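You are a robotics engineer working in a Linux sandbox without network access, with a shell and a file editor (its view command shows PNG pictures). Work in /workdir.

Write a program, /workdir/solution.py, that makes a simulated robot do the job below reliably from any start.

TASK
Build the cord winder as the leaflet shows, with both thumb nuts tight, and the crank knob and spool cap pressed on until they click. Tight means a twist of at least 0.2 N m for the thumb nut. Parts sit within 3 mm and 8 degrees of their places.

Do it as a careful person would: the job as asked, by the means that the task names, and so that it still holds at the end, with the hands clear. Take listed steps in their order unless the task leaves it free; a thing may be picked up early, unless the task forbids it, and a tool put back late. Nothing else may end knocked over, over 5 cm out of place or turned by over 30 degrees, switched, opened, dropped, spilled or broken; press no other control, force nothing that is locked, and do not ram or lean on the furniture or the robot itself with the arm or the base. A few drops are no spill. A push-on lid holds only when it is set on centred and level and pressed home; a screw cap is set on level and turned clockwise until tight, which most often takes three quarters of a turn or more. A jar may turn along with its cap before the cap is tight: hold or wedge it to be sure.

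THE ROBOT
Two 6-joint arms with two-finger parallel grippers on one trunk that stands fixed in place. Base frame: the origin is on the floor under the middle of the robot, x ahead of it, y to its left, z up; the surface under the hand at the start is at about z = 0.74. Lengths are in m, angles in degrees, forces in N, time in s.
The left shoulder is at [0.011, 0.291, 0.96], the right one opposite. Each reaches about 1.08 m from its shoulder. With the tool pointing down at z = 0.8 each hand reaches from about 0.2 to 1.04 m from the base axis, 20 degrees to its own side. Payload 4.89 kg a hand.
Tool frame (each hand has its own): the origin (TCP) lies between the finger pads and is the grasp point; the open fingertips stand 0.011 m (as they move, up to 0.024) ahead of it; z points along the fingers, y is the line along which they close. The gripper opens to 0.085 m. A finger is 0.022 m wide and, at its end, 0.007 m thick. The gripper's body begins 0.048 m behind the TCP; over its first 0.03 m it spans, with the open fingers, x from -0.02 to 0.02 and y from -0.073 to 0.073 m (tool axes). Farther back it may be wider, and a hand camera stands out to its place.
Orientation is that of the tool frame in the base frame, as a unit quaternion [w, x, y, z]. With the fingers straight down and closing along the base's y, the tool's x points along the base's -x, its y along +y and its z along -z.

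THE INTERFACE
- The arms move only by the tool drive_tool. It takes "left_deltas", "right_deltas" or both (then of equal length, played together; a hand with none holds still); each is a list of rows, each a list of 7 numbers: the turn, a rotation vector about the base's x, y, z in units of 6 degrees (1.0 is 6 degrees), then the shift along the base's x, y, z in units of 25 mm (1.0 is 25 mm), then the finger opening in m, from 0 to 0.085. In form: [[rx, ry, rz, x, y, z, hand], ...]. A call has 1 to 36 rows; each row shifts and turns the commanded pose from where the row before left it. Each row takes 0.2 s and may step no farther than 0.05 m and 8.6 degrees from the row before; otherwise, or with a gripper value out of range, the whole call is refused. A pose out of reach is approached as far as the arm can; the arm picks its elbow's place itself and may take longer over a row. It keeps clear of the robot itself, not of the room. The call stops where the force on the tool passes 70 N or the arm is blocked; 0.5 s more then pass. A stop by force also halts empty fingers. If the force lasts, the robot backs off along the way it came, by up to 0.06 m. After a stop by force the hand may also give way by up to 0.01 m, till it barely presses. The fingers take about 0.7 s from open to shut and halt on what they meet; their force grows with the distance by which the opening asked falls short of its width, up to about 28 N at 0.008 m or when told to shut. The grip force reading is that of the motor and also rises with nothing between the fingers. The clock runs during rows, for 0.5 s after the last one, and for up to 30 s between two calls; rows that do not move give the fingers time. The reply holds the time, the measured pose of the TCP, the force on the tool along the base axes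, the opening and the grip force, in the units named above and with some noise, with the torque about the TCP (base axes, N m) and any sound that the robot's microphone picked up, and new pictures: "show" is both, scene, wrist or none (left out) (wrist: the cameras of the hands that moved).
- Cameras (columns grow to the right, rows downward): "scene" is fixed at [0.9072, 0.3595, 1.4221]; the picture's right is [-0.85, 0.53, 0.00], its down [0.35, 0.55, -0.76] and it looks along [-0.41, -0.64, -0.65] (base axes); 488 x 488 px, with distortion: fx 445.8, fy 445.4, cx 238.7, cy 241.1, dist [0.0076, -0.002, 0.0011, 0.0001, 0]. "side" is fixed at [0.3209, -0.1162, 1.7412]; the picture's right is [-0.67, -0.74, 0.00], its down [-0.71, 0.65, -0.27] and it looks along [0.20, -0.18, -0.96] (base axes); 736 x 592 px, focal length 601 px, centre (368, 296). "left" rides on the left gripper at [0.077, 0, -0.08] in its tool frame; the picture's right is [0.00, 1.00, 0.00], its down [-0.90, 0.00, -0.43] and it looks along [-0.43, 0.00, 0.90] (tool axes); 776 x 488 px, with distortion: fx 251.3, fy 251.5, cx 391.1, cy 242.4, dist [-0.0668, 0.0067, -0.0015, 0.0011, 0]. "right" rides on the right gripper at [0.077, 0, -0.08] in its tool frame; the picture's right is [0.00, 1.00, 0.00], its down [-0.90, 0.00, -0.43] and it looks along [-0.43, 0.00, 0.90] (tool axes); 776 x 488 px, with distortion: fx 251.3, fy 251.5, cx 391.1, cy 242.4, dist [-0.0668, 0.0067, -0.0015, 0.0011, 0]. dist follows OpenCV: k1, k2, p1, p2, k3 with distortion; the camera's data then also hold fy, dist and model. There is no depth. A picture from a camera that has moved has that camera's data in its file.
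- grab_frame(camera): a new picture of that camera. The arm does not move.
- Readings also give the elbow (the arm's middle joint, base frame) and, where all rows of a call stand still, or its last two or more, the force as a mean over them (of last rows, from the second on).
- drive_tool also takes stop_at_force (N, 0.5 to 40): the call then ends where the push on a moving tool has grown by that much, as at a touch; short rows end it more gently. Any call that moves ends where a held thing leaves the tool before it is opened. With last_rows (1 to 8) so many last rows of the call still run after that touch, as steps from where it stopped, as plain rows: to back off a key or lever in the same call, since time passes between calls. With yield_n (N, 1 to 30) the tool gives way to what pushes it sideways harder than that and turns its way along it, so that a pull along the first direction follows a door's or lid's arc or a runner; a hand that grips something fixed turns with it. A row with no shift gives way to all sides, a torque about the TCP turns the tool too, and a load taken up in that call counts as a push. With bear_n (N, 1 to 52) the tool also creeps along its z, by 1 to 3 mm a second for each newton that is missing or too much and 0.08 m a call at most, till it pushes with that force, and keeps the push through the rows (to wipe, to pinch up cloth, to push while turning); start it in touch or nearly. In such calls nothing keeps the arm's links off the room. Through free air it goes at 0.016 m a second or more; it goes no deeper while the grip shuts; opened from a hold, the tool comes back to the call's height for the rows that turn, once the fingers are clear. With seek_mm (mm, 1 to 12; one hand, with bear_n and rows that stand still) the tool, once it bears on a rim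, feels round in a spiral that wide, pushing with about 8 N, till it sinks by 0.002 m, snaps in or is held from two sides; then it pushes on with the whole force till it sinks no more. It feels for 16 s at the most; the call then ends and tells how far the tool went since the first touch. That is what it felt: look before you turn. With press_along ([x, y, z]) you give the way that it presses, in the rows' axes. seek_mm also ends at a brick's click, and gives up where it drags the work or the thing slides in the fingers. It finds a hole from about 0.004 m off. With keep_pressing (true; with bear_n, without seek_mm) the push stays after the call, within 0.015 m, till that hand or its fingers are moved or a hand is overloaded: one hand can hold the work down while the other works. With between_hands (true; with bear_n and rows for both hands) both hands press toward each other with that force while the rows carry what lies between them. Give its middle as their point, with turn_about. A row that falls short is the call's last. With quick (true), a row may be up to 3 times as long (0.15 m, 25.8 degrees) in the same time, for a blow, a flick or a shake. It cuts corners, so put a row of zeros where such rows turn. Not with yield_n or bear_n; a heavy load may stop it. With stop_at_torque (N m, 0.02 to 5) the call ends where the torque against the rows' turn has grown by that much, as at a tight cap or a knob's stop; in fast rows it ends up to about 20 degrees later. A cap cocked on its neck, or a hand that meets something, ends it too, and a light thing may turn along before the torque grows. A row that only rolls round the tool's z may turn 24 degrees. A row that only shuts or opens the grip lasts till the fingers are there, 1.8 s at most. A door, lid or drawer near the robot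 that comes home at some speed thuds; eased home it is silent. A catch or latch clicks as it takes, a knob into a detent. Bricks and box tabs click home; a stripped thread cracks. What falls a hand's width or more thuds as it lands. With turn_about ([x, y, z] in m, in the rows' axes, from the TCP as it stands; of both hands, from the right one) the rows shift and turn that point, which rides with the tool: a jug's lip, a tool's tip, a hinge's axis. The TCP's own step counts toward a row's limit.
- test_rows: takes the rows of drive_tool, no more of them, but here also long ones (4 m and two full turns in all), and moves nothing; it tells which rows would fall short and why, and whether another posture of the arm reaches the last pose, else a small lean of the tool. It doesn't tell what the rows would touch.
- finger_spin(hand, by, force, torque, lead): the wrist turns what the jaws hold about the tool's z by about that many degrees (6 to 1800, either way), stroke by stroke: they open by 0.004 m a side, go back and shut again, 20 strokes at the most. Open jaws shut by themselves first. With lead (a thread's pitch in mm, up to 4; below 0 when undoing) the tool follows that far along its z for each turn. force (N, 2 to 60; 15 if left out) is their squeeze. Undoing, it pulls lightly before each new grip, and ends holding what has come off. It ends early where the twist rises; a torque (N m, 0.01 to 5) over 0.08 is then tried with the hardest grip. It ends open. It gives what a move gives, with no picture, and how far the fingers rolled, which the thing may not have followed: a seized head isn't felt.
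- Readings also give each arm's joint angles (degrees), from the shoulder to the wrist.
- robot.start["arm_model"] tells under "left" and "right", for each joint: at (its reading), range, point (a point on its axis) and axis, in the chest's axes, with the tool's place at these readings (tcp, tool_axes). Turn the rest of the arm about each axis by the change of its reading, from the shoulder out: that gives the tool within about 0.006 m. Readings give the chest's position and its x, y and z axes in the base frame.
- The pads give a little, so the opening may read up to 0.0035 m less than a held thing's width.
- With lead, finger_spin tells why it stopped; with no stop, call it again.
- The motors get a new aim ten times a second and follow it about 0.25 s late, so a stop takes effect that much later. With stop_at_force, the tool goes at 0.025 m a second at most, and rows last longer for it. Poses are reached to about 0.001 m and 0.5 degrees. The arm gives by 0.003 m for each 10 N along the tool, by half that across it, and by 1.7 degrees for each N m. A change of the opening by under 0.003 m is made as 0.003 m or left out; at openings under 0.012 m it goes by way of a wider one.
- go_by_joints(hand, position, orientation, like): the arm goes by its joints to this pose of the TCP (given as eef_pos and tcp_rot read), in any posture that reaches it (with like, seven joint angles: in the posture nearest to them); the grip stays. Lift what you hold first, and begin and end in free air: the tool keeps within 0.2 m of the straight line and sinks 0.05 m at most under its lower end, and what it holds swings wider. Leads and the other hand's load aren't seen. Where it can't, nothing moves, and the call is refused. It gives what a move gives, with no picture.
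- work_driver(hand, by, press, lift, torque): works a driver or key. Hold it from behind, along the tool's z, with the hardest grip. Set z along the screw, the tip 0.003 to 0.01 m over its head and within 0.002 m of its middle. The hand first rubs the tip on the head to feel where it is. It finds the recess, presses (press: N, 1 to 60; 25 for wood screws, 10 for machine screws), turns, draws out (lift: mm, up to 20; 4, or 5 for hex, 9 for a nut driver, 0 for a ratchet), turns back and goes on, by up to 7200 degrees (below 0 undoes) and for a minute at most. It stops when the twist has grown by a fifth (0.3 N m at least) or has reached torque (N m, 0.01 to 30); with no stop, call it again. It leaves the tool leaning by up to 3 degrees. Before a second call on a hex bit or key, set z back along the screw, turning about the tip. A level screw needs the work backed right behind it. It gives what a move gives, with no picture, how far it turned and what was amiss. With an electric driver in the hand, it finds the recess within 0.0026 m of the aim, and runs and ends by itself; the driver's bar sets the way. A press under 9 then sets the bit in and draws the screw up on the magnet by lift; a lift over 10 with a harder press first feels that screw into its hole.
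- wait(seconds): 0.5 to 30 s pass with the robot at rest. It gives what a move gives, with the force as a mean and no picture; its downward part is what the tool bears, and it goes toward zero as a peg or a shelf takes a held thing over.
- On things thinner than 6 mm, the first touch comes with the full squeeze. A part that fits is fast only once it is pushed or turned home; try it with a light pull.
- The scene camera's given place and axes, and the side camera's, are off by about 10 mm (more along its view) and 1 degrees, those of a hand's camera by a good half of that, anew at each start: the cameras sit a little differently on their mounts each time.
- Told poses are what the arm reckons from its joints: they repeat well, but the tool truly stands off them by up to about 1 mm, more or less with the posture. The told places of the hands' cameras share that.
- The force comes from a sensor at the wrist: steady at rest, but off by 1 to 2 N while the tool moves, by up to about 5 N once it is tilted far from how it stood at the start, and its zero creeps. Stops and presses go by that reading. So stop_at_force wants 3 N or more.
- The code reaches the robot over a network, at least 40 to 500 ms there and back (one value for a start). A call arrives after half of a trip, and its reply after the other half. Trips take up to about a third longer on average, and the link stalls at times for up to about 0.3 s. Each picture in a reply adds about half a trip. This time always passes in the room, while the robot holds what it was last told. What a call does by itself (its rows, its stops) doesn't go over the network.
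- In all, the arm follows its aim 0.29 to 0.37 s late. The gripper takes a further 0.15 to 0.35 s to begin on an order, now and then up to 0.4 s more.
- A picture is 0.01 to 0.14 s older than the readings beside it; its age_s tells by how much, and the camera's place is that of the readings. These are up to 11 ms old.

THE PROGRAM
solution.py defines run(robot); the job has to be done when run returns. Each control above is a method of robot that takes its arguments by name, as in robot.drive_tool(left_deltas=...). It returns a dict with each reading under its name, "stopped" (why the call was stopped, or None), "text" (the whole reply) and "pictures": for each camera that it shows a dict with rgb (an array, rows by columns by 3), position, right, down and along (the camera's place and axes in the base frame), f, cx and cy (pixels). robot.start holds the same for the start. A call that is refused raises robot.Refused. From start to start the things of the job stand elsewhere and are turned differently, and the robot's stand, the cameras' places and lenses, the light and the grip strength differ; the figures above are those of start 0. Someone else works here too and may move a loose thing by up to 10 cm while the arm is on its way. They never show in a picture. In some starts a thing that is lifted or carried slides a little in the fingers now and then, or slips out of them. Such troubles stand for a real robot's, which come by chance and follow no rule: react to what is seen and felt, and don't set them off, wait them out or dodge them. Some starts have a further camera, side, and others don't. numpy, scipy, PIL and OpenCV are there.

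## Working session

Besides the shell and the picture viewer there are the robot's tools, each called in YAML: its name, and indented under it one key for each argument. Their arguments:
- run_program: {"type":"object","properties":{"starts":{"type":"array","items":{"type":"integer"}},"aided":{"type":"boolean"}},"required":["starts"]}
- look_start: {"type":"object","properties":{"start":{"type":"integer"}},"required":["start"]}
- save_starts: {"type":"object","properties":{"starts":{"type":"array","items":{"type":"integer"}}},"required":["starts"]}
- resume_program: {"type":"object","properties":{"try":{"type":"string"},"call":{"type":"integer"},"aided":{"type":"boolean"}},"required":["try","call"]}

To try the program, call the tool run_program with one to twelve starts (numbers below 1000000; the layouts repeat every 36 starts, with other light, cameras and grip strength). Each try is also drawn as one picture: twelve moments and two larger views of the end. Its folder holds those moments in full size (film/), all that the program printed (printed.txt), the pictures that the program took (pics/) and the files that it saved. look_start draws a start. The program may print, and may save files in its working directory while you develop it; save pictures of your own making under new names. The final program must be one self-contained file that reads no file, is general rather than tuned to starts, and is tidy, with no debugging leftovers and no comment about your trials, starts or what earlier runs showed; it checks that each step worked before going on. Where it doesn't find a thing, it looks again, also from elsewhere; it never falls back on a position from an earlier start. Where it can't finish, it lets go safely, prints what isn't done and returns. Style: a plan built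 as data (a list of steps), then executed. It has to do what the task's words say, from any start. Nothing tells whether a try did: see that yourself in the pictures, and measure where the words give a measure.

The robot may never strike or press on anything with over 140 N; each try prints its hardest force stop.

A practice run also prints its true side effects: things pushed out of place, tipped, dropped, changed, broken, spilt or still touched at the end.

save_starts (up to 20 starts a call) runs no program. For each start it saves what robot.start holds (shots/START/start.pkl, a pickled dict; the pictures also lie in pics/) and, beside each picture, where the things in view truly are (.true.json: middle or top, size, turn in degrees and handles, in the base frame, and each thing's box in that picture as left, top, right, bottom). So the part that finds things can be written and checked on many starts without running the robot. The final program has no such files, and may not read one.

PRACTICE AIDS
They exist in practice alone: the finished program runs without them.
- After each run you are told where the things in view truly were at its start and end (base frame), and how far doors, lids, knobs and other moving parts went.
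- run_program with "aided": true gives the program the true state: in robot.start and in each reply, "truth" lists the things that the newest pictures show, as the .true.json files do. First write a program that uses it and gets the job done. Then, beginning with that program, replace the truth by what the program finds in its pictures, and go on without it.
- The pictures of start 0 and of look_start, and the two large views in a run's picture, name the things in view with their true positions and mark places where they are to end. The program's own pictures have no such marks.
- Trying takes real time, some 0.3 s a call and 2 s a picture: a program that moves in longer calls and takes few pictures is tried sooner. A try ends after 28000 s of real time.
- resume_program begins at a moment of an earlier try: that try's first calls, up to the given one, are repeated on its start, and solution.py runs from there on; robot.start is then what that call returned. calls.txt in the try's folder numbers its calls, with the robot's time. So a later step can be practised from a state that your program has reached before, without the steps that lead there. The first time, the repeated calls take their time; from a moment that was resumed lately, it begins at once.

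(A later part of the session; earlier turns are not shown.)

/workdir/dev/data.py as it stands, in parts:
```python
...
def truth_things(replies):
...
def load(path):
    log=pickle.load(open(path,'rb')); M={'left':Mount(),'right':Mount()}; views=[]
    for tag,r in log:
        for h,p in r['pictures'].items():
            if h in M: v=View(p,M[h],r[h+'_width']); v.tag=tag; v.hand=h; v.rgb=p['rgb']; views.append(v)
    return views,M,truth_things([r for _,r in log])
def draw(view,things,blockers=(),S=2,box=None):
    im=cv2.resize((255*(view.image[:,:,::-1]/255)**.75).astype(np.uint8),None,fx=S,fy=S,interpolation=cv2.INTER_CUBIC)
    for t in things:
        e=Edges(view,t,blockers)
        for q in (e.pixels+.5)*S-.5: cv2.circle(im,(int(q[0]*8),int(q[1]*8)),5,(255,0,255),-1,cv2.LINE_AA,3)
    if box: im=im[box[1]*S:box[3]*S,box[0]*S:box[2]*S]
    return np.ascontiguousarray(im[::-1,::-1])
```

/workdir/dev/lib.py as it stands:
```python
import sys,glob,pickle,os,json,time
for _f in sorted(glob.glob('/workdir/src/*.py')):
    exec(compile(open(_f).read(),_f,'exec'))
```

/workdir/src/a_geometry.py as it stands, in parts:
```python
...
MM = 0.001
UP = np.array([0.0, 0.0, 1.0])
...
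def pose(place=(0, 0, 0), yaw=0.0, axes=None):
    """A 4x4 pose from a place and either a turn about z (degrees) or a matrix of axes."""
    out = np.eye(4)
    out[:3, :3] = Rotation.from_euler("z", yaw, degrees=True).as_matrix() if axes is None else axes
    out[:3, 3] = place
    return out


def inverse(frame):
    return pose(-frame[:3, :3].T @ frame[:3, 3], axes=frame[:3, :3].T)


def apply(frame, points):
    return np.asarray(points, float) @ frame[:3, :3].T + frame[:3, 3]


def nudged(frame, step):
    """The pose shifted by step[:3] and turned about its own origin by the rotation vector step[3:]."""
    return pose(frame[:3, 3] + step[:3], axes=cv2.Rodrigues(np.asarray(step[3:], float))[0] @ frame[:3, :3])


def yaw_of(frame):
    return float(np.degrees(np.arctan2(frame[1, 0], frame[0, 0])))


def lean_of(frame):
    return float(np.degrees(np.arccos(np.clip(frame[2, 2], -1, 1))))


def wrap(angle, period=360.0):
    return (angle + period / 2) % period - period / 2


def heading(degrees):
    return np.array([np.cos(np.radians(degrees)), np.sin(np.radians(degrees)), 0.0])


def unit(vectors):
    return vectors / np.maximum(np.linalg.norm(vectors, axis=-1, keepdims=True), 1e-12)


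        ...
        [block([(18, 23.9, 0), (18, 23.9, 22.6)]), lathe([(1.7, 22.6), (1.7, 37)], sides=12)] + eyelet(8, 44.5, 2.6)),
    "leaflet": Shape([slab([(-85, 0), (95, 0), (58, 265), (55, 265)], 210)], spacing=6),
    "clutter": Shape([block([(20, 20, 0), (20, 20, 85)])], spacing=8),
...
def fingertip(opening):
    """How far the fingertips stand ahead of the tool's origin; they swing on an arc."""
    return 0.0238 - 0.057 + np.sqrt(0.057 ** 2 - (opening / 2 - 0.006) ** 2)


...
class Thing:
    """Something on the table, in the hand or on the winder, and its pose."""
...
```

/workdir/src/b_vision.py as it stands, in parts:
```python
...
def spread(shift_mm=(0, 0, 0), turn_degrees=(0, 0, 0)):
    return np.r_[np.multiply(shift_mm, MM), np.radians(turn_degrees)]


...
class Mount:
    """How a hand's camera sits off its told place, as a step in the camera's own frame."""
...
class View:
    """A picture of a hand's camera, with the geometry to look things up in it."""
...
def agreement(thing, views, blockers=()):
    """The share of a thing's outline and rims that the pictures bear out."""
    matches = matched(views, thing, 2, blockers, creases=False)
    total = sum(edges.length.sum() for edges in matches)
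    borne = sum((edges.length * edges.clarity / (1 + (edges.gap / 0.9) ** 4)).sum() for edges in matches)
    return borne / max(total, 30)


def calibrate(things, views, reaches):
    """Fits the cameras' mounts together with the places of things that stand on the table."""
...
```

View /workdir/start0/pics/000_side.png

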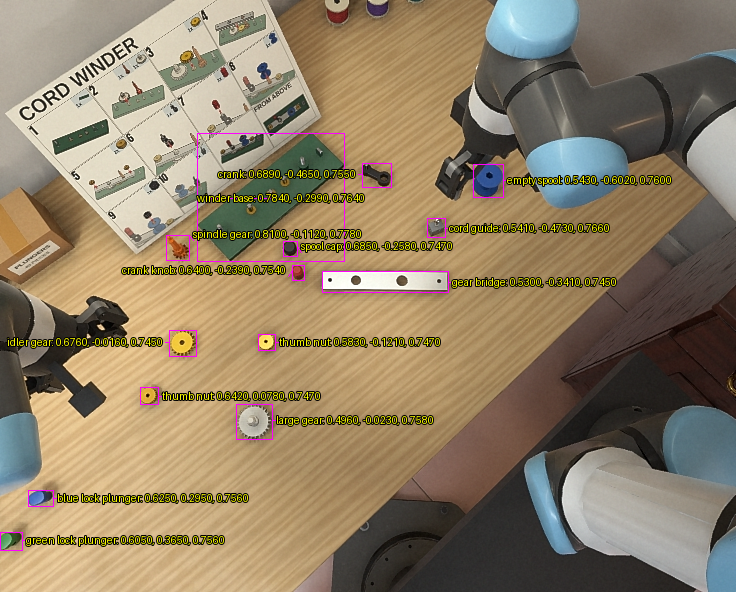

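```bash
cd /workdir; sed -i 's/slab(\[(-85, 0), (95, 0)/slab([(-96, 0), (95, 0)/' src/a_geometry.py
cat > src/c_hand.py <<'EOF'


# ---------------------------------------------------------------- the arms

FINGERS_DOWN = np.diag([-1.0, 1, -1])
WIDE_OPEN = 0.085
STRIDE, SWING, MOST_ROWS = 0.045, 8.3, 36


def tool_pose(place, yaw, lean=(0, 0, 0)):
    """The tool pointing down, turned by yaw (0: camera towards the robot), then leant by a rotation vector."""
    return pose(place, axes=Rotation.from_rotvec(lean, degrees=True).as_matrix() @ pose(yaw=yaw)[:3, :3] @ FINGERS_DOWN)


def yaw_and_lean(tool):
    upright = pose(axes=tool[:3, :3] @ FINGERS_DOWN)
    lean = unit(np.cross(UP, upright[:3, 2])) * lean_of(upright)
    return yaw_of(nudged(upright, np.r_[0, 0, 0, -np.radians(lean)])), lean


def raised(frame, height):
    return pose(height * UP) @ frame


class Hand:
    """One arm: its readings, the pose it was last told to take, and what it holds."""

    def __init__(self, robot, name):
        self.robot, self.name, self.reply = robot, name, robot.start
        self.side = 1 if name == "left" else -1
        self.pivot = np.array([0.06, 0.42 * self.side, 0.96])
        self.mount = Mount()
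        self.opening = WIDE_OPEN
        self.aim, self.free_moves = self.frame, 1
        self.load, self.hold = None, None

    def read(self, key):
        return np.array(self.reply[f"{self.name}_{key}"], float)

    @property
    def frame(self):
        w, x, y, z = self.read("tcp_rot")
        return pose(self.read("eef_pos"), axes=Rotation.from_quat([x, y, z, w]).as_matrix())

    def azimuth(self, tool):
        """The heading of the plane in which the arm folds when the tool is at this pose."""
        wrist = apply(tool, (0, 0, -0.242)) - self.pivot
        offset = np.arcsin(min(1.0, 0.1333 / np.hypot(*wrist[:2])))
        return np.degrees(np.arctan2(wrist[1], wrist[0]) + self.side * offset)

    def slack(self, tool):
        """How much farther the arm could stretch from this pose."""
        azimuth = self.azimuth(tool)
        across = heading(azimuth + 90)
        joint = apply(tool, (0, 0, -0.242)) - self.pivot + 0.0997 * unit(np.cross(across, tool[:3, 2]))
        return 0.817 - np.hypot(joint @ heading(azimuth), joint[2])

    def roll(self, tool):
        """The wrist's roll at this pose, from the middle of its range."""
        return wrap(yaw_and_lean(tool)[0] - self.azimuth(tool))

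    def between(self, start, end, stride=STRIDE, swing=SWING):
        """Evenly spaced poses after start up to end, along which the wrist stays inside its range."""
        ends = np.array([np.r_[tool[:3, 3], self.azimuth(tool) + self.roll(tool), yaw_and_lean(tool)[1]]
                         for tool in (start, end)])
        way = ends[1] - ends[0]
        count = int(np.ceil(max(np.linalg.norm(way[:3]) / stride, np.linalg.norm(way[3:]) / swing, 1)))
        return [tool_pose(at[:3], at[3], at[4:]) for at in np.linspace(*ends, count + 1)[1:]]

    def take(self, reply, free=False):
        """Notes a reply. After a touch the aim is where the tool got; in free air it is the mean of such readings."""
        self.reply = reply
        self.free_moves = self.free_moves + 1 if free else 1
        frame = self.frame
        miss = np.r_[frame[:3, 3] - self.aim[:3, 3], cv2.Rodrigues(frame[:3, :3] @ self.aim[:3, :3].T)[0].ravel()]
        self.aim = nudged(self.aim, miss / (min(self.free_moves, 4) if np.abs(miss[:3]).max() < 1.5 * MM else 1))
        if self.load:
            self.load.frame = frame @ self.hold
        return reply

    def drive(self, frames, **options):
        """Takes the tool through these poses, a row each, and tells why it stopped short, if it did."""
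        for first in range(0, len(frames), MOST_ROWS):
            rows = []
            for frame in frames[first:first + MOST_ROWS]:
                turn = Rotation.from_matrix(frame[:3, :3] @ self.aim[:3, :3].T).as_rotvec(degrees=True)
                rows.append([*map(float, np.r_[turn / 6, (frame[:3, 3] - self.aim[:3, 3]) / 0.025, self.opening])])
                self.aim = frame
            last = first + MOST_ROWS >= len(frames)
            given = {key: value for key, value in options.items() if last or key != "show"}
            reply = self.robot.drive_tool(**{f"{self.name}_deltas": rows}, **given)
            touched = reply["stopped"] or "bear_n" in options or "yield_n" in options
            if last or touched:
                self.take(reply, free=not touched)
            if reply["stopped"]:
                return reply["stopped"]
        return None

    def go(self, *waypoints, stride=STRIDE, swing=SWING, rest=1, **options):
        frames = [self.aim]
        for waypoint in waypoints:
            frames += self.between(frames[-1], waypoint, stride, swing)
        return self.drive(frames[1:] + frames[-1:] * rest, **options)

    def set_fingers(self, opening):
        self.opening = opening
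        self.drive([self.aim] * 2)

    def look(self, *waypoints):
        """Goes by the waypoints, if any, and takes a picture once the arm is at rest."""
        if self.go(*waypoints, rest=2, show="wrist"):
            self.go(rest=2, show="wrist")
        return View(self.reply["pictures"][self.name], self.mount, float(self.read("width")))
EOF
cat > dev/exp_common.py <<'EOF'
exec(open('/workdir/dev/data.py').read())
np.set_printoptions(precision=1,suppress=True,linewidth=200)
class Logged:
    def __init__(s,robot): s.r=robot; s.start=robot.start; s.Refused=robot.Refused; s.n=0
    def __getattr__(s,k):
        def f(**kw):
            s.n+=1; return getattr(s.r,k)(**kw)
        return f
def note(h,tag):
    t=[l for l in h.reply['text'].split('\n') if not l.startswith(('left_','right_','clock','chest'))]
    print('#%d'%h.robot.n,tag,'t=%.0f'%h.reply['clock'],h.read('eef_pos')*1000,'F',h.read('force'),'Tz %.2f'%h.read('wrist_torque')[2],'w %.1f'%(h.read('width')*1000),(h.reply['stopped'] or '')[:260],' | '.join(t)[:300],flush=True)
def rel(a,b):
    d=inverse(a)@b; return np.r_[d[:3,3]*1000,np.degrees(cv2.Rodrigues(d[:3,:3])[0].ravel())]
def shot(name,view,things): cv2.imwrite(name+'.png',draw(view,things,things))
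EOF
cat > dev/exp1.py <<'EOF'
exec(open('/workdir/dev/exp_common.py').read())
def run(robot):
    robot=Logged(robot); L,R=Hand(robot,'left'),Hand(robot,'right')
    things=truth_things([robot.start]); get=lambda k:[t for t in things if t.kind==k][0]
    base=get('base'); by=yaw_of(base.frame); print(by)
    L.go(tool_pose((0.45,0.45,1.05),0))
    views=[R.look(tool_pose(p,y)) for p,y in (((0.62,-0.45,1.0),0),((0.62,-0.15,1.0),40))]
    calibrate([t for t in things if t.kind!='leaflet'],views,(8,6,4,2.5,1.5))
    c=base.frame[:3,3]
    views=[R.look(tool_pose((c[0],c[1],0.87),y)) for y in (75,0,-75)]
    calibrate([base],views,(3,2,1.5)); print('mount',R.mount.step*1000)
    built=[base]
    for kind,seat,syaw,sym,width,tips,entry,gy in (('large gear',(-47,0,15.3),0,60,17.6,11.5,19,None),('spindle gear',(32.1,0,15.3),0,60,16,11.5,19,None),('idler gear',(-.4,0,15.3),9,18,43,1.5,12,9),('bridge',(-17,0,27),0,360,31.7,1.5,64,0)):
        part=get(kind); p=part.frame[:3,3]; R.opening=(width+24)*MM
        z=TABLE+tips*MM+fingertip(width*MM)
        v=R.look(tool_pose((p[0],p[1],0.89),0)); fit(part,[v],spread((10,10,0),(0,0,3)),blockers=things)
        py=yaw_of(part.frame); yaw=0 if gy is None else wrap(py+gy,18 if kind=='idler gear' else 180)
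        if kind in('large gear','spindle gear'): yaw=wrap(py+syaw,sym)
        g=tool_pose((*part.frame[:2,3],z),yaw)
        v2=R.look(raised(g,0.07)); f0=part.frame; fit(part,[v2],spread((10,10,0),(0,0,3)),blockers=things); print(kind,'refit',rel(f0,part.frame),agreement(part,[v2],things))
        g=tool_pose((*part.frame[:2,3],z),yaw)
        R.go(raised(g,0.02)); R.go(g,stride=0.005,stop_at_force=6); note(R,'down')
        R.set_fingers(0); note(R,'shut')
        v=R.look(); f0=part.frame; fit(part,[v],spread((3,3,0),(0,0,3)),blockers=things); print('shift',rel(f0,part.frame)); shot(kind+'_grip',v,[part])
        R.load,R.hold=part,inverse(v.tool)@part.frame; print('hold',R.hold[:3,3]*1000)
        def target():
            opts=[base.frame@pose(np.array(seat)*MM,syaw+k*sym)@inverse(R.hold) for k in range(int(360/sym))]
            return min(opts,key=lambda t:abs(wrap(yaw_and_lean(t)[0]-by,180))+0.01*abs(R.roll(t)))
        T=target(); top=raised(T,0.085)
        up=R.aim.copy(); up[2,3]=top[2,3]
        v=R.look(up,top,raised(T,(entry+6)*MM))
        f0=part.frame=v.tool@R.hold; fit(part,[v],spread((3,1,.5),(1,3,3)),blockers=built,about=pose(v.tool[:3,3],axes=v.tool[:3,:3])); print('in hand',rel(f0,part.frame)); R.hold=inverse(v.tool)@part.frame
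        f0=base.frame; fit(base,[v],spread((3,3,0),(0,0,2)),blockers=built+[part]); print('base',rel(f0,base.frame)); shot(kind+'_hover',v,built+[part])
        T=target(); R.go(raised(T,(entry+3)*MM)); print('err',rel(raised(T,(entry+3)*MM),R.frame))
        R.go(raised(T,-4*MM),stride=0.003,stop_at_force=6); note(R,'in'); print('depth',rel(base.frame@pose(np.array(seat)*MM),part.frame))
        R.go(rest=6,bear_n=6); note(R,'bear'); print('depth',rel(base.frame@pose(np.array(seat)*MM),part.frame))
        R.load=None; R.set_fingers((width+10)*MM); note(R,'open')
        up=R.aim.copy(); up[2,3]=0.87
        v=R.look(up); built.append(part)
        f0=base.frame; fit(base,[v],spread((3,3,0),(0,0,2)),blockers=built); print('base',rel(f0,base.frame))
        fit(part,[v],spread((1,1,2),(1,1,3)),blockers=built); print('seat',rel(base.frame@pose(np.array(seat)*MM),part.frame)); shot(kind+'_after',v,built)
        pickle.dump((R.mount.step,[(t.kind,t.frame) for t in things]),open('state%d.pkl'%robot.n,'wb')); print('STATE',robot.n)
EOF
cp dev/exp1.py solution.py; python -c "
exec(open('solution.py').read())
class Rb: start=pickle.load(open('shots/0/start.pkl','rb'))
h=Hand(Rb,'right'); print(h.slack(tool_pose((0.06+.925,-.42,.76),0)), h.slack(tool_pose((0.06+1.03,-.42,.76),0,(0,-30,0))), h.roll(h.frame), yaw_and_lean(tool_pose((0,0,0),40,(10,-20,0))))"
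```

```text
0.00027455892126648784 0.003425428717929835 24.504681094809513 (40.00000000000001, array([ 10., -20.,   0.]))
```

run_program:
  starts: [0]
  aided: true

```text
start 0: the program ran to its end; ended at 132 s after 54 calls; force stops 0; side effects: none; picture: runs/007_start0/film.png
truly, at the start (base frame, m): winder base middle [0.784, -0.299, 0.764], turned -89.0 degrees; large gear middle [0.496, -0.023, 0.758], turned -17.0 degrees; idler gear middle [0.676, -0.016, 0.745], turned -44.0 degrees; spindle gear middle [0.81, -0.112, 0.778], turned 169.0 degrees; gear bridge middle [0.53, -0.341, 0.745], turned 47.0 degrees; crank middle [0.689, -0.465, 0.755], turned 19.0 degrees; empty spool middle [0.543, -0.602, 0.76], turned -107.0 degrees; cord guide middle [0.541, -0.473, 0.766], turned -20.0 degrees; thumb nut middle [0.583, -0.121, 0.747], turned 88.0 degrees; thumb nut middle [0.642, 0.078, 0.747], turned -177.0 degrees; crank knob middle [0.64, -0.239, 0.754], turned 179.0 degrees; spool cap middle [0.685, -0.258, 0.747], turned 8.0 degrees; blue lock plunger middle [0.625, 0.295, 0.756], turned -108.0 degrees; yellow lock plunger middle [0.705, 0.29, 0.756], turned -75.0 degrees; green lock plunger middle [0.605, 0.365, 0.756], turned -84.0 degrees; white lock plunger middle [0.685, 0.365, 0.756], turned -80.0 degrees
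truly, at the end (base frame, m): winder base middle [0.784, -0.299, 0.764], turned -89.0 degrees; large gear middle [0.784, -0.252, 0.774], turned 91.0 degrees; idler gear middle [0.785, -0.299, 0.76], turned -134.0 degrees; spindle gear middle [0.785, -0.331, 0.793], turned 92.0 degrees; gear bridge middle [0.784, -0.282, 0.772], turned -89.0 degrees; crank middle [0.689, -0.465, 0.755], turned 19.0 degrees; empty spool middle [0.543, -0.602, 0.76], turned -107.0 degrees; cord guide middle [0.541, -0.473, 0.766], turned -20.0 degrees; thumb nut middle [0.583, -0.121, 0.747], turned 88.0 degrees; thumb nut middle [0.642, 0.078, 0.747], turned -177.0 degrees; crank knob middle [0.64, -0.239, 0.754], turned 179.0 degrees; spool cap middle [0.685, -0.258, 0.747], turned 8.0 degrees; leaflet middle [0.948, -0.263, 0.873], turned -91.0 degrees; green lock plunger middle [0.605, 0.365, 0.756], turned -84.0 degrees; nest plate middle [0.578, 0.555, 0.747], turned -92.0 degrees; blue lock plunger middle [0.625, 0.295, 0.756], turned -108.0 degrees
0, -190.0]
shift [ 0.1 -0.6  0.   0.   0.  -0.3]
hold [ 0.6 -0.2 23.1]
in hand [-0.2 -0.3  0.4  0.4 -0.1  0.1]
base [-0.2 -0.3  0.   0.   0.   0. ]
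err [ 0.   0.2 -0.1 -0.5 -0.5 -0.2]
#39 in t=93 [ 784.8 -299.7  778.8] F [-0.5  0.   1.2] Tz 0.03 w 43.2 stopped in row 8 (right hand): the force on the tool changed by as much as was asked; the commanded pose now lies on the row's line, as far along as the tool got right joints allow a turn about the tool's z of: [80.0, -260.0] | stopped in row 8 (right hand): the force on the tool changed by as much as was asked; the commanded pose now lies on the row's line, as far along as the tool got
depth [ -0.1  -0.1   0.8   0.6  -0.1 -63.3]
#40 bear t=95 [ 784.8 -299.7  778.8] F [-2.1 -0.5  6.9] Tz 0.03 w 43.2  right joints allow a turn about the tool's z of: [80.0, -260.0]
depth [ -0.1  -0.1   0.8   0.6  -0.1 -63.3]
#41 open t=97 [ 784.7 -299.7  778.8] F [-0.4 -0.3  0.9] Tz 0.03 w 53.2  right joints allow a turn about the tool's z of: [80.0, -260.0]
base [-0.2  0.1  0.   0.   0.  -0. ]
seat [ -0.2   0.4   1.6   0.6  -0.3 -63.3]
STATE 42
bridge refit [-0.2 -0.2  0.   0.   0.  -0. ] 0.9709654978421386
#46 down t=109 [ 530.8 -340.   764.4] F [-0.2 -0.5  0.6] Tz 0.02 w 55.9  right joints allow a turn about the tool's z of: [230.0, -120.0]
#47 shut t=111 [ 530.7 -340.   764.4] F [-0.2 -0.7  0.7] Tz 0.02 w 32.0  right joints allow a turn about the tool's z of: [230.0, -120.0]
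shift [-0.3  0.1  0.   0.   0.  -0.1]
hold [ 0.7 -0.1 24.6]
in hand [-0.1 -0.  -0.4 -0.1 -0.6  0. ]
base [ 0.  -0.3  0.   0.   0.   0. ]
err [ 0.2 -0.2 -0.1  0.1 -0.4 -0.1]
#51 in t=126 [ 784.3 -283.3  791.4] F [-1.2  0.1  0.7] Tz 0.00 w 32.0 stopped in row 25 (right hand): the force on the tool changed by as much as was asked; the commanded pose now lies on the row's line, as far along as the tool got right joints allow a turn about the tool's z of: [80.0, -260.0] | stopped in row 25 (right hand): the force on the tool changed by as much as was asked; the commanded pose now lies on the row's line, as far along as the tool got
depth [ 0.4 -0.2 -0.6 -0.1 -0.5  0.1]
#52 bear t=128 [ 784.3 -283.3  791.4] F [-2.1 -0.4  4.6] Tz 0.02 w 32.0  right joints allow a turn about the tool's z of: [80.0, -260.0]
depth [ 0.4 -0.1 -0.6  0.  -0.5  0.1]
#53 open t=130 [ 784.3 -283.3  791.4] F [-0.8  0.2  0.3] Tz 0.01 w 41.7  right joints allow a turn about the tool's z of: [80.0, -260.0]
base [ 0.2 -0.   0.   0.   0.  -0. ]
seat [ 0.1  0.2 -0.6  0.  -0.7  0. ]
STATE 54
```

```bash
cd /workdir; cut -c1-110 runs/007_start0/printed.txt; ls runs/007_start0
```

```text
-89.00000000000001
mount [ 2.1 -0.8 -3.3 -1.   6.3  2.8]
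large gear refit [ 0.1 -0.1  0.   0.   0.   0.3] 0.6010919644331946
#10 down t=27 [496.3 -23.4 775.8] F [-0.6  0.1  0.2] Tz 0.01 w 42.0  right joints allow a turn about the tool'
#11 shut t=29 [496.3 -23.4 775.9] F [-0.5 -0.1  0. ] Tz 0.00 w 18.0  right joints allow a turn about the tool'
shift [-0.4 -0.6  0.   0.   0.  -0.4]
hold [ 0.6 -0.2 36.1]
in hand [-0.  -0.1  0.3 -0.1 -0.3  0.3]
base [0.4 0.2 0.  0.  0.  0.1]
err [-0.5 -1.1  0.8  0.3 -0.2 -0.2]
#15 in t=39 [ 784.5 -251.6  807.9] F [-1.1 -0.9 -0.2] Tz -0.01 w 18.0 stopped in row 4 (right hand): the force
depth [  -0.6    0.6   16.8   -0.3    0.4 -179.8]
#16 bear t=41 [ 783.9 -251.9  798.4] F [-1.7  0.6  0.3] Tz -0.01 w 18.0  right joints allow a turn about the t
depth [  -0.4   -0.     7.3   -0.4    0.3 -179.8]
#17 open t=43 [ 783.8 -251.9  798. ] F [-0.5  0.4  0.3] Tz 0.00 w 28.1  right joints allow a turn about the to
base [-0.6 -0.   0.   0.   0.  -0.1]
seat [   1.1    0.2    2.1   -0.3   -0.  -179.8]
STATE 18
spindle gear refit [-0.1  0.2  0.   0.   0.  -0.5] 0.5814305335722759
#22 down t=54 [ 810.8 -111.9  774.5] F [-1.2 -0.1  0.3] Tz 0.01 w 39.9  right joints allow a turn about the to
#23 shut t=55 [ 810.7 -111.9  774.5] F [-1.2 -0.2  0.6] Tz 0.00 w 16.0  right joints allow a turn about the to
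shift [ 0.4 -0.6  0.   0.   0.   1.4]
hold [ 0.6 -0.1 34.4]
in hand [-0.  -0.   0.1 -0.1  0.5 -2.9]
base [-0.  -0.3  0.   0.   0.  -0.1]
err [ 0.1  0.3  0.3  0.1 -0.2  0.2]
#27 in t=65 [ 785.4 -332.5  789.9] F [-0.3 -0.3  1.2] Tz 0.01 w 16.0 stopped in row 10 (right hand): the force
depth [  0.5   0.1   0.3  -0.3   0.1 179.8]
#28 bear t=68 [ 785.4 -332.5  789.9] F [-1.3 -0.2  4.4] Tz 0.01 w 16.0  right joints allow a turn about the to
depth [  0.5   0.1   0.3  -0.4  -0.  179.8]
#29 open t=70 [ 785.4 -332.5  789.9] F [-0.3 -0.2  0.1] Tz 0.01 w 26.0  right joints allow a turn about the to
base [0.3 0.4 0.  0.  0.  0.1]
seat [  -0.8    0.1    2.1    0.8    0.2 -179.7]
STATE 30
idler gear refit [ 0.1 -0.1  0.   0.   0.   0. ] 0.6433472895638821
#34 down t=80 [677.3 -16.2 763. ] F [-0.6  0.4 -0.2] Tz 0.00 w 66.8  right joints allow a turn about the tool'
#35 shut t=83 [677.3 -16.3 763.1] F [-0.5  0.3 -0.1] Tz 0.00 w 43.2  right joints allow a turn about the tool'
shift [ 0.1 -0.6  0.   0.   0.  -0.3]
hold [ 0.6 -0.2 23.1]
in hand [-0.2 -0.3  0.4  0.4 -0.1  0.1]
base [-0.2 -0.3  0.   0.   0.   0. ]
err [ 0.   0.2 -0.1 -0.5 -0.5 -0.2]
#39 in t=93 [ 784.8 -299.7  778.8] F [-0.5  0.   1.2] Tz 0.03 w 43.2 stopped in row 8 (right hand): the force 
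depth [ -0.1  -0.1   0.8   0.6  -0.1 -63.3]
#40 bear t=95 [ 784.8 -299.7  778.8] F [-2.1 -0.5  6.9] Tz 0.03 w 43.2  right joints allow a turn about the to
depth [ -0.1  -0.1   0.8   0.6  -0.1 -63.3]
#41 open t=97 [ 784.7 -299.7  778.8] F [-0.4 -0.3  0.9] Tz 0.03 w 53.2  right joints allow a turn about the to
base [-0.2  0.1  0.   0.   0.  -0. ]
seat [ -0.2   0.4   1.6   0.6  -0.3 -63.3]
STATE 42
bridge refit [-0.2 -0.2  0.   0.   0.  -0. ] 0.9709654978421386
#46 down t=109 [ 530.8 -340.   764.4] F [-0.2 -0.5  0.6] Tz 0.02 w 55.9  right joints allow a turn about the t
#47 shut t=111 [ 530.7 -340.   764.4] F [-0.2 -0.7  0.7] Tz 0.02 w 32.0  right joints allow a turn about the t
shift [-0.3  0.1  0.   0.   0.  -0.1]
hold [ 0.7 -0.1 24.6]
in hand [-0.1 -0.  -0.4 -0.1 -0.6  0. ]
base [ 0.  -0.3  0.   0.   0.   0. ]
err [ 0.2 -0.2 -0.1  0.1 -0.4 -0.1]
#51 in t=126 [ 784.3 -283.3  791.4] F [-1.2  0.1  0.7] Tz 0.00 w 32.0 stopped in row 25 (right hand): the forc
depth [ 0.4 -0.2 -0.6 -0.1 -0.5  0.1]
#52 bear t=128 [ 784.3 -283.3  791.4] F [-2.1 -0.4  4.6] Tz 0.02 w 32.0  right joints allow a turn about the t
depth [ 0.4 -0.1 -0.6  0.  -0.5  0.1]
#53 open t=130 [ 784.3 -283.3  791.4] F [-0.8  0.2  0.3] Tz 0.01 w 41.7  right joints allow a turn about the t
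base [ 0.2 -0.   0.   0.   0.  -0. ]
seat [ 0.1  0.2 -0.6  0.  -0.7  0. ]
STATE 54
bridge_after.png
bridge_grip.png
bridge_hover.png
calls.txt
film
film.png
idler gear_after.png
idler gear_grip.png
idler gear_hover.png
large gear_after.png
large gear_grip.png
large gear_hover.png
pics
printed.txt
solution.py
spindle gear_after.png
spindle gear_grip.png
spindle gear_hover.png
state18.pkl
state30.pkl
state42.pkl
state54.pkl
```

View /workdir/runs/007_start0/idler gear_hover.png

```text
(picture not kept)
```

```bash
cd /workdir; python - <<'EOF'
s=open('dev/exp_common.py').read()
s=s.replace("not l.startswith(('left_','right_','clock','chest'))","not l.startswith(('left','right','clock','chest','stopped'))").replace("(h.reply['stopped'] or '')[:260]","(h.reply['stopped'] or '').split('; the comm')[0][:200]")
s+='''
def restore(robot,path):
    robot=Logged(robot); L,R=Hand(robot,'left'),Hand(robot,'right')
    step,ts=pickle.load(open(path,'rb')); R.mount.step=step; R.mount.doubt=1.5*MM; robot.n=int(path.split('state')[-1][:-4])
    R.opening=float(min(.085,R.read('width')))
    return robot,L,R,[Thing(k,f) for k,f in ts]
def keep(R,things): pickle.dump((R.mount.step,[(t.kind,t.frame) for t in things]),open('state%d.pkl'%R.robot.n,'wb')); print('STATE',R.robot.n)
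def pick(R,part,things,width,tips,yaw,at=(0,0,0)):
    p=apply(part.frame,at); R.opening=min(.085,(width+24)*MM); z=TABLE+tips*MM+fingertip(width*MM)
    v=R.look(tool_pose((p[0],p[1],0.89),yaw)); fit(part,[v],spread((10,10,0),(0,0,3)),blockers=things)
    g=tool_pose((*apply(part.frame,at)[:2],z),yaw)
    v2=R.look(raised(g,0.07)); fit(part,[v2],spread((10,10,0),(0,0,3)),blockers=things)
    g=tool_pose((*apply(part.frame,at)[:2],z),yaw)
    R.go(raised(g,0.02)); R.go(g,stride=0.005,stop_at_force=6); R.set_fingers(0); note(R,'shut')
    v=R.look(); f0=part.frame; fit(part,[v],spread((3,3,0),(0,0,3)),blockers=things); shot(part.kind+'_grip',v,[part])
    R.load,R.hold=part,inverse(v.tool)@part.frame; print('hold',R.hold[:3,3]*1000)
def hover(R,base,built,target,entry):
    part=R.load; T=target(); top=raised(T,0.085); up=R.aim.copy(); up[2,3]=top[2,3]
    v=R.look(up,top,raised(T,(entry+6)*MM))
    f0=part.frame=v.tool@R.hold; fit(part,[v],spread((3,1,.3),(1,3,3)),blockers=built,about=pose(v.tool[:3,3],axes=v.tool[:3,:3])); print('in hand',rel(f0,part.frame)); R.hold=inverse(v.tool)@part.frame
    f0=base.frame; fit(base,[v],spread((3,3,0),(0,0,2)),blockers=built+[part]); print('base',rel(f0,base.frame))
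    for t in built:
        if t is not base: t.frame=base.frame@inverse(f0)@t.frame
    shot(part.kind+'_hover',v,built+[part])
    T=target(); R.go(raised(T,(entry+3)*MM)); print('err',rel(raised(T,(entry+3)*MM),R.frame)); return T
'''
open('dev/exp_common.py','w').write(s)
EOF
cat > dev/exp2.py <<'EOF'
exec(open('/workdir/dev/exp_common.py').read())
def run(robot):
    robot,L,R,things=restore(robot,'/workdir/runs/007_start0/state54.pkl'); get=lambda k:[t for t in things if t.kind==k][0]
    base=get('base'); built=[get(k) for k in ('base','large gear','idler gear','spindle gear','bridge')]; by=yaw_of(base.frame)
    part=get('thumb nut'); pick(R,part,things,25.4,4.5,0)
    seat=np.array((-111,0,27))*MM
    def target():
        t=tool_pose((0,0,0),by+45); t[:3,3]=apply(base.frame,seat)-t[:3,:3]@R.hold[:3,3]; return t
    T=hover(R,base,built,target,22)
    d=lambda:print('   depth',rel(base.frame@pose(seat),part.frame)[:3],'yaw %.0f'%(yaw_and_lean(R.frame)[0]-by))
    R.go(T,stride=0.003,stop_at_force=5); note(R,'in'); d()
    R.go(rest=8,bear_n=5); note(R,'bear'); d()
    keep(R,things)
    for by_ in (90,180,360,720,1800,1800,1800):
        R.take(robot.finger_spin(hand='right',by=by_,force=15,torque=0.3,lead=1.0)); note(R,'spin %d'%by_); d()
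        if by_==90: print(R.reply['text'])
        p=robot.grab_frame(camera='right')['pictures']['right']; v=View(p,R.mount,float(R.read('width')))
        f=part.frame=base.frame@pose(seat+[0,0,rel(base.frame@pose(seat),part.frame)[2]*MM]); fit(part,[v],spread((0,0,4)),blockers=built); print('   seen',rel(base.frame@pose(seat),part.frame)[:3]); shot('spin%d'%robot.n,v,built+[part])
        if R.reply['stopped']: break
    keep(R,things)
EOF
cp dev/exp2.py solution.py
```

```text
(no output)
```

resume_program:
  try: "007_start0"
  call: 54
  aided: true

```text
start 0: the program ran to its end; ended at 345 s after 20 calls; force stops 0; side effects: none; picture: runs/008_start0/film.png
truly, at the start (base frame, m): winder base middle [0.784, -0.299, 0.764], turned -89.0 degrees; large gear middle [0.496, -0.023, 0.758], turned -17.0 degrees; idler gear middle [0.676, -0.016, 0.745], turned -44.0 degrees; spindle gear middle [0.81, -0.112, 0.778], turned 169.0 degrees; gear bridge middle [0.53, -0.341, 0.745], turned 47.0 degrees; crank middle [0.689, -0.465, 0.755], turned 19.0 degrees; empty spool middle [0.543, -0.602, 0.76], turned -107.0 degrees; cord guide middle [0.541, -0.473, 0.766], turned -20.0 degrees; thumb nut middle [0.583, -0.121, 0.747], turned 88.0 degrees; thumb nut middle [0.642, 0.078, 0.747], turned -177.0 degrees; crank knob middle [0.64, -0.239, 0.754], turned 179.0 degrees; spool cap middle [0.685, -0.258, 0.747], turned 8.0 degrees; blue lock plunger middle [0.625, 0.295, 0.756], turned -108.0 degrees; yellow lock plunger middle [0.705, 0.29, 0.756], turned -75.0 degrees; green lock plunger middle [0.605, 0.365, 0.756], turned -84.0 degrees; white lock plunger middle [0.685, 0.365, 0.756], turned -80.0 degrees
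truly, at the end (base frame, m): winder base middle [0.784, -0.299, 0.764], turned -89.0 degrees; large gear middle [0.783, -0.252, 0.774], turned 91.0 degrees; idler gear middle [0.784, -0.299, 0.76], turned -134.0 degrees; spindle gear middle [0.785, -0.331, 0.793], turned 92.0 degrees; gear bridge middle [0.784, -0.282, 0.772], turned -89.0 degrees; crank middle [0.689, -0.465, 0.755], turned 19.0 degrees; empty spool middle [0.543, -0.602, 0.76], turned -107.0 degrees; cord guide middle [0.541, -0.473, 0.766], turned -20.0 degrees; thumb nut middle [0.782, -0.188, 0.784], turned 17.0 degrees; thumb nut middle [0.642, 0.078, 0.747], turned -177.0 degrees; crank knob middle [0.64, -0.239, 0.754], turned 179.0 degrees; spool cap middle [0.685, -0.258, 0.747], turned 8.0 degrees; leaflet middle [0.948, -0.263, 0.873], turned -91.0 degrees; plunger carton middle [0.995, 0.075, 0.782], turned -93.0 degrees; green lock plunger middle [0.605, 0.365, 0.756], turned -84.0 degrees; nest plate middle [0.578, 0.555, 0.747], turned -92.0 degrees
#59 shut t=143 [ 583.5 -120.3  768.2] F [0.  0.4 0.6] Tz -0.01 w 26.0  
hold [ 0.8 -0.2 28.3]
in hand [-0.3 -0.6  0.1 -2.3  0.8 -0. ]
base [-0.5 -0.4  0.   0.   0.   0.1]
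err [-0.4 -0.3 -0.5  0.   0.   0. ]
#63 in t=151 [ 782.7 -188.6  811.1] F [-0.1 -0.7  0.7] Tz 0.00 w 26.0 stopped in row 5 (right hand): the force on the tool changed by as much as was asked 
   depth [ 0.9  0.1 15.9] yaw 45
#64 bear t=154 [ 782.7 -188.5  811.1] F [-1.1 -4.   6.3] Tz 0.01 w 26.0  
   depth [ 0.8  0.1 15.9] yaw 45
STATE 64
#65 spin 90 t=162 [ 782.3 -187.9  808.1] F [-0.9 -0.1 -0.6] Tz 0.00 w 38.8  fingers rolled: 90.0 | strokes: 2
   depth [-0.3 -0.1 12.8] yaw -45
clock: 161.7
left_eef_pos: [0.4496, 0.4497, 1.0501]
left_tcp_rot: [0.001, 0.002, 1.0, 0.0]
left_force: [0.2, -0.3, -0.5]
left_mean force: [0.09, -0.19, -0.47]
left_wrist_torque: [0.04, 0.01, 0.01]
left_width: 0.0852
left_grip_force: 0.1
left_joint angles: [-24.4, -16.0, 0.0, 117.3, 101.3, 90.0, -24.6]
left_elbow: [-0.044, 0.365, 1.368]
right_eef_pos: [0.7823, -0.1879, 0.8081]
right_tcp_rot: [0.0, 0.92, 0.392, -0.002]
right_force: [-0.9, -0.1, -0.6]
right_mean force: [-1.41, -0.53, 0.85]
right_wrist_torque: [0.0, -0.14, 0.0]
right_width: 0.0388
right_grip_force: 0.1
right_joint angles: [7.7, 46.9, 0.0, 73.7, 120.3, 90.0, 141.6]
right_elbow: [0.367, -0.372, 1.2502]
chest position: [0.0, 0.0001, 0.9602]
chest axes: [[1.0, 0.0, 0.0], [0.0, 1.0, 0.0], [0.0, 0.0, 1.0]]
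fingers rolled: 90.0
strokes: 2
   seen [ 0.   0.  15.2]
#67 spin 180 t=187 [ 782.1 -188.4  807.7] F [-0.2  0.2  0.5] Tz -0.01 w 38.8  fingers rolled: 180.0 | strokes: 3
   depth [ 0.1 -0.3 12.5] yaw -45
   seen [ 0.   0.  14.8]
#69 spin 360 t=218 [ 782.2 -188.   806.8] F [-0.7 -0.6 -0.1] Tz 0.00 w 38.8  fingers rolled: 360.0 | strokes: 3
   depth [-0.4 -0.2 11.6] yaw -44
   seen [ 0.   0.  13.4]
#71 spin 720 t=272 [ 781.9 -188.8  804.7] F [-1.6 -0.2 -0.1] Tz 0.02 w 38.8  fingers rolled: 720.0 | strokes: 5
   depth [ 0.2 -0.5  9.5] yaw -44
   seen [ 0.   0.  11.7]
#73 spin 1800 t=344 [ 782.5 -188.5  802. ] F [-1.2 -0.3 -0.1] Tz 0.01 w 39.3 the twist at the wrist rose to the torque asked for fingers rolled: 827.0 | strokes: 7
   depth [ 0.4 -0.3  6.8] yaw 60
   seen [0.  0.  9.7]
STATE 74
```

View /workdir/runs/008_start0/spin74.png

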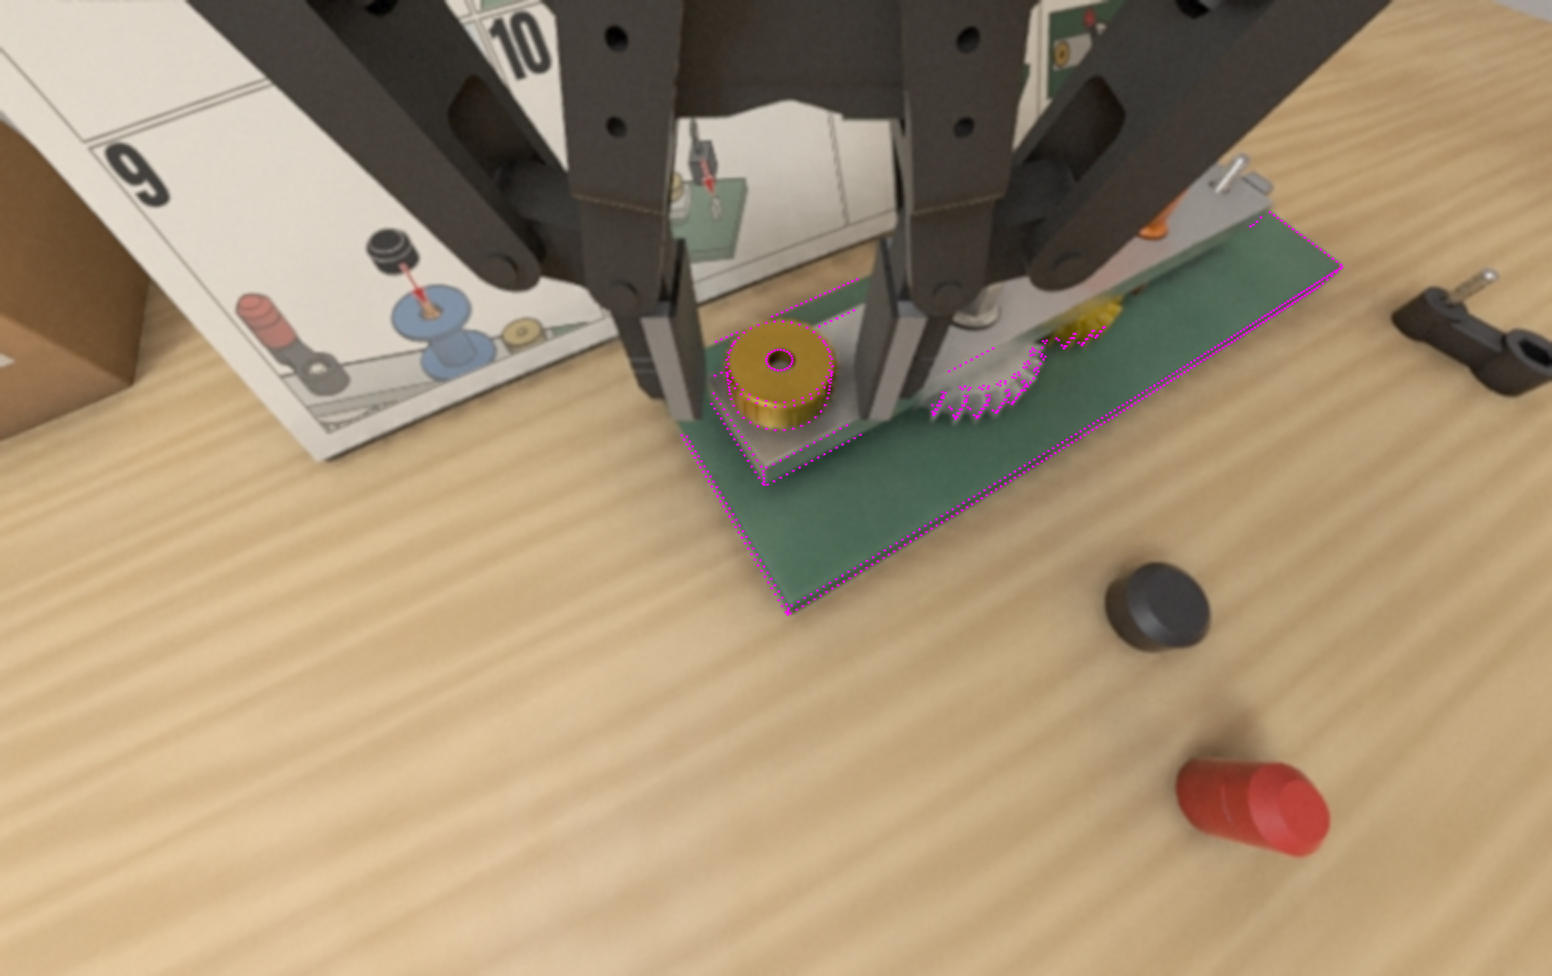

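```bash
cd /workdir; cat runs/008_start0/calls.txt | tail -22 | cut -c1-250
```

```text
53 130.0 s drive_tool
54 131.7 s drive_tool
55 135.3 s drive_tool
56 137.1 s drive_tool
57 138.7 s drive_tool
58 140.8 s drive_tool
59 142.7 s drive_tool
60 144.0 s drive_tool
61 147.7 s drive_tool
62 149.4 s drive_tool
63 151.2 s drive_tool
64 153.7 s drive_tool
65 161.7 s finger_spin
66 162.0 s grab_frame
67 187.4 s finger_spin
68 187.7 s grab_frame
69 218.3 s finger_spin
70 218.4 s grab_frame
71 272.0 s finger_spin
72 272.2 s grab_frame
73 344.1 s finger_spin
74 344.3 s grab_frame
```

```bash
cd /workdir; cat > dev/exp3.py <<'EOF'
exec(open('/workdir/dev/exp_common.py').read())
def run(robot):
    robot,L,R,things=restore(robot,'/workdir/runs/007_start0/state54.pkl'); get=lambda k:[t for t in things if t.kind==k][0]
    base=get('base'); built=[get(k) for k in ('base','large gear','idler gear','spindle gear','bridge')]; by=yaw_of(base.frame)
    part=get('thumb nut'); pick(R,part,things,25.4,3,0)
    seat=np.array((77,0,37))*MM
    def target():
        t=tool_pose((0,0,0),by+180+55); t[:3,3]=apply(base.frame,seat)-t[:3,:3]@R.hold[:3,3]; return t
    T=hover(R,base,built,target,12)
    d=lambda:print('   depth',rel(base.frame@pose(seat),part.frame)[:3],'yaw %.0f'%(yaw_and_lean(R.frame)[0]-by))
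    R.go(T,stride=0.003,stop_at_force=5); note(R,'in'); d()
    R.go(rest=4,bear_n=5); note(R,'bear'); d()
    axis=apply(base.frame,seat)
    about=lambda f,a: pose(axis)@pose(yaw=a)@pose(-axis)@f
    R.drive([about(R.aim,-110*k/14) for k in range(1,15)],bear_n=4,stop_at_torque=0.1); note(R,'first'); d()
    R.load=None; R.set_fingers(0.032)
    low=tool_pose(axis+UP*(2.5*MM+fingertip(0.0254)),by+180-55); R.go(low); note(R,'low')
    def spin(frames_open,**o):
        rows=[]
        for a,w in frames_open: rows.append([0,0,a/6,0,0,0,w])
        R.take(robot.drive_tool(right_deltas=rows,**o)); R.opening=rows[-1][6]
    for k in range(24):
        spin([(22,.032)]*5+[(0,.032),(0,.022)]); 
        spin([(-22,.022)]*5,stop_at_torque=0.08); note(R,'stroke %d'%k)
        if R.reply['stopped']: break
        spin([(0,.032)])
    d()
    spin([(0,.032)]); R.go(tool_pose(low[:3,3],by+180+30)); R.set_fingers(0); note(R,'regrip')
    for k in range(3):
        spin([(-2,0)]*10,stop_at_torque=0.3); note(R,'tight'); d()
        R.take(robot.wait(seconds=0.5)); note(R,'rest')
        if abs(R.read('wrist_torque')[2])>.3: break
    R.set_fingers(0.036); up=R.aim.copy(); up[2,3]=0.87; v=R.look(up); built.append(part)
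    f0=base.frame; fit(base,[v],spread((3,3,0),(0,0,2)),blockers=built); print('base',rel(f0,base.frame))
    part.frame=base.frame@pose(seat); fit(part,[v],spread((0,0,4)),blockers=built); d()
    keep(R,things)
    for kind,seat,syaw,sym,width,tips,entry,press in (('crank',(-47,0,37.5),120,360,23.8,2,14.5,6),('crank knob',(-65,31.2,51.6),0,360,18.6,6,16,30),('spool',(32.1,0,37.5),0,60,45.8,1,53.5,6),('spool cap',(32.1,0,79),0,360,23.7,3,12,30),('cord guide',(115,0,13.5),0,180,23.9,5,16.5,10)):
        part=get(kind); seat=np.array(seat)*MM
        yaw={'crank':wrap(yaw_of(part.frame),180),'spool':wrap(yaw_of(part.frame),60),'cord guide':wrap(yaw_of(part.frame),180)}.get(kind,0)
        pick(R,part,things,width,tips,yaw)
        def target():
            opts=[base.frame@pose(seat,syaw+k*sym)@inverse(R.hold) for k in range(int(360/sym))]
            t=min(opts,key=lambda t:abs(wrap(yaw_and_lean(t)[0]-by,180))+0.01*abs(R.roll(t)))
            if 'knob' in kind or 'cap' in kind:
                t=tool_pose((0,0,0),by+(120 if 'knob' in kind else 0)); t[:3,3]=apply(base.frame,seat)-t[:3,:3]@R.hold[:3,3]
            return t
        T=hover(R,base,built,target,entry)
        R.go(raised(T,-4*MM),stride=0.003,stop_at_force=6); note(R,kind+' in'); d()
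        R.go(rest=8,bear_n=6); note(R,'bear'); d()
        if press>6:
            for f in (12,18,24,30)[:1 if press<20 else 4]:
                R.go(rest=6,bear_n=f); note(R,'press %d'%f); d()
        R.load=None; R.set_fingers((width+10)*MM); note(R,'open')
        up=R.aim.copy(); up[2,3]=0.89
        v=R.look(up); built.append(part)
        f0=base.frame; fit(base,[v],spread((3,3,0),(0,0,2)),blockers=built); print('base',rel(f0,base.frame))
        part.frame=base.frame@pose(seat,yaw_of(part.frame)-by)
        fit(part,[v],spread((.3,.3,3),(1,1,3)),blockers=built); print('seat',rel(base.frame@pose(seat),part.frame)); shot(kind+'_after',v,built)
        keep(R,things)
EOF
cp dev/exp3.py solution.py
```

```text
(no output)
```

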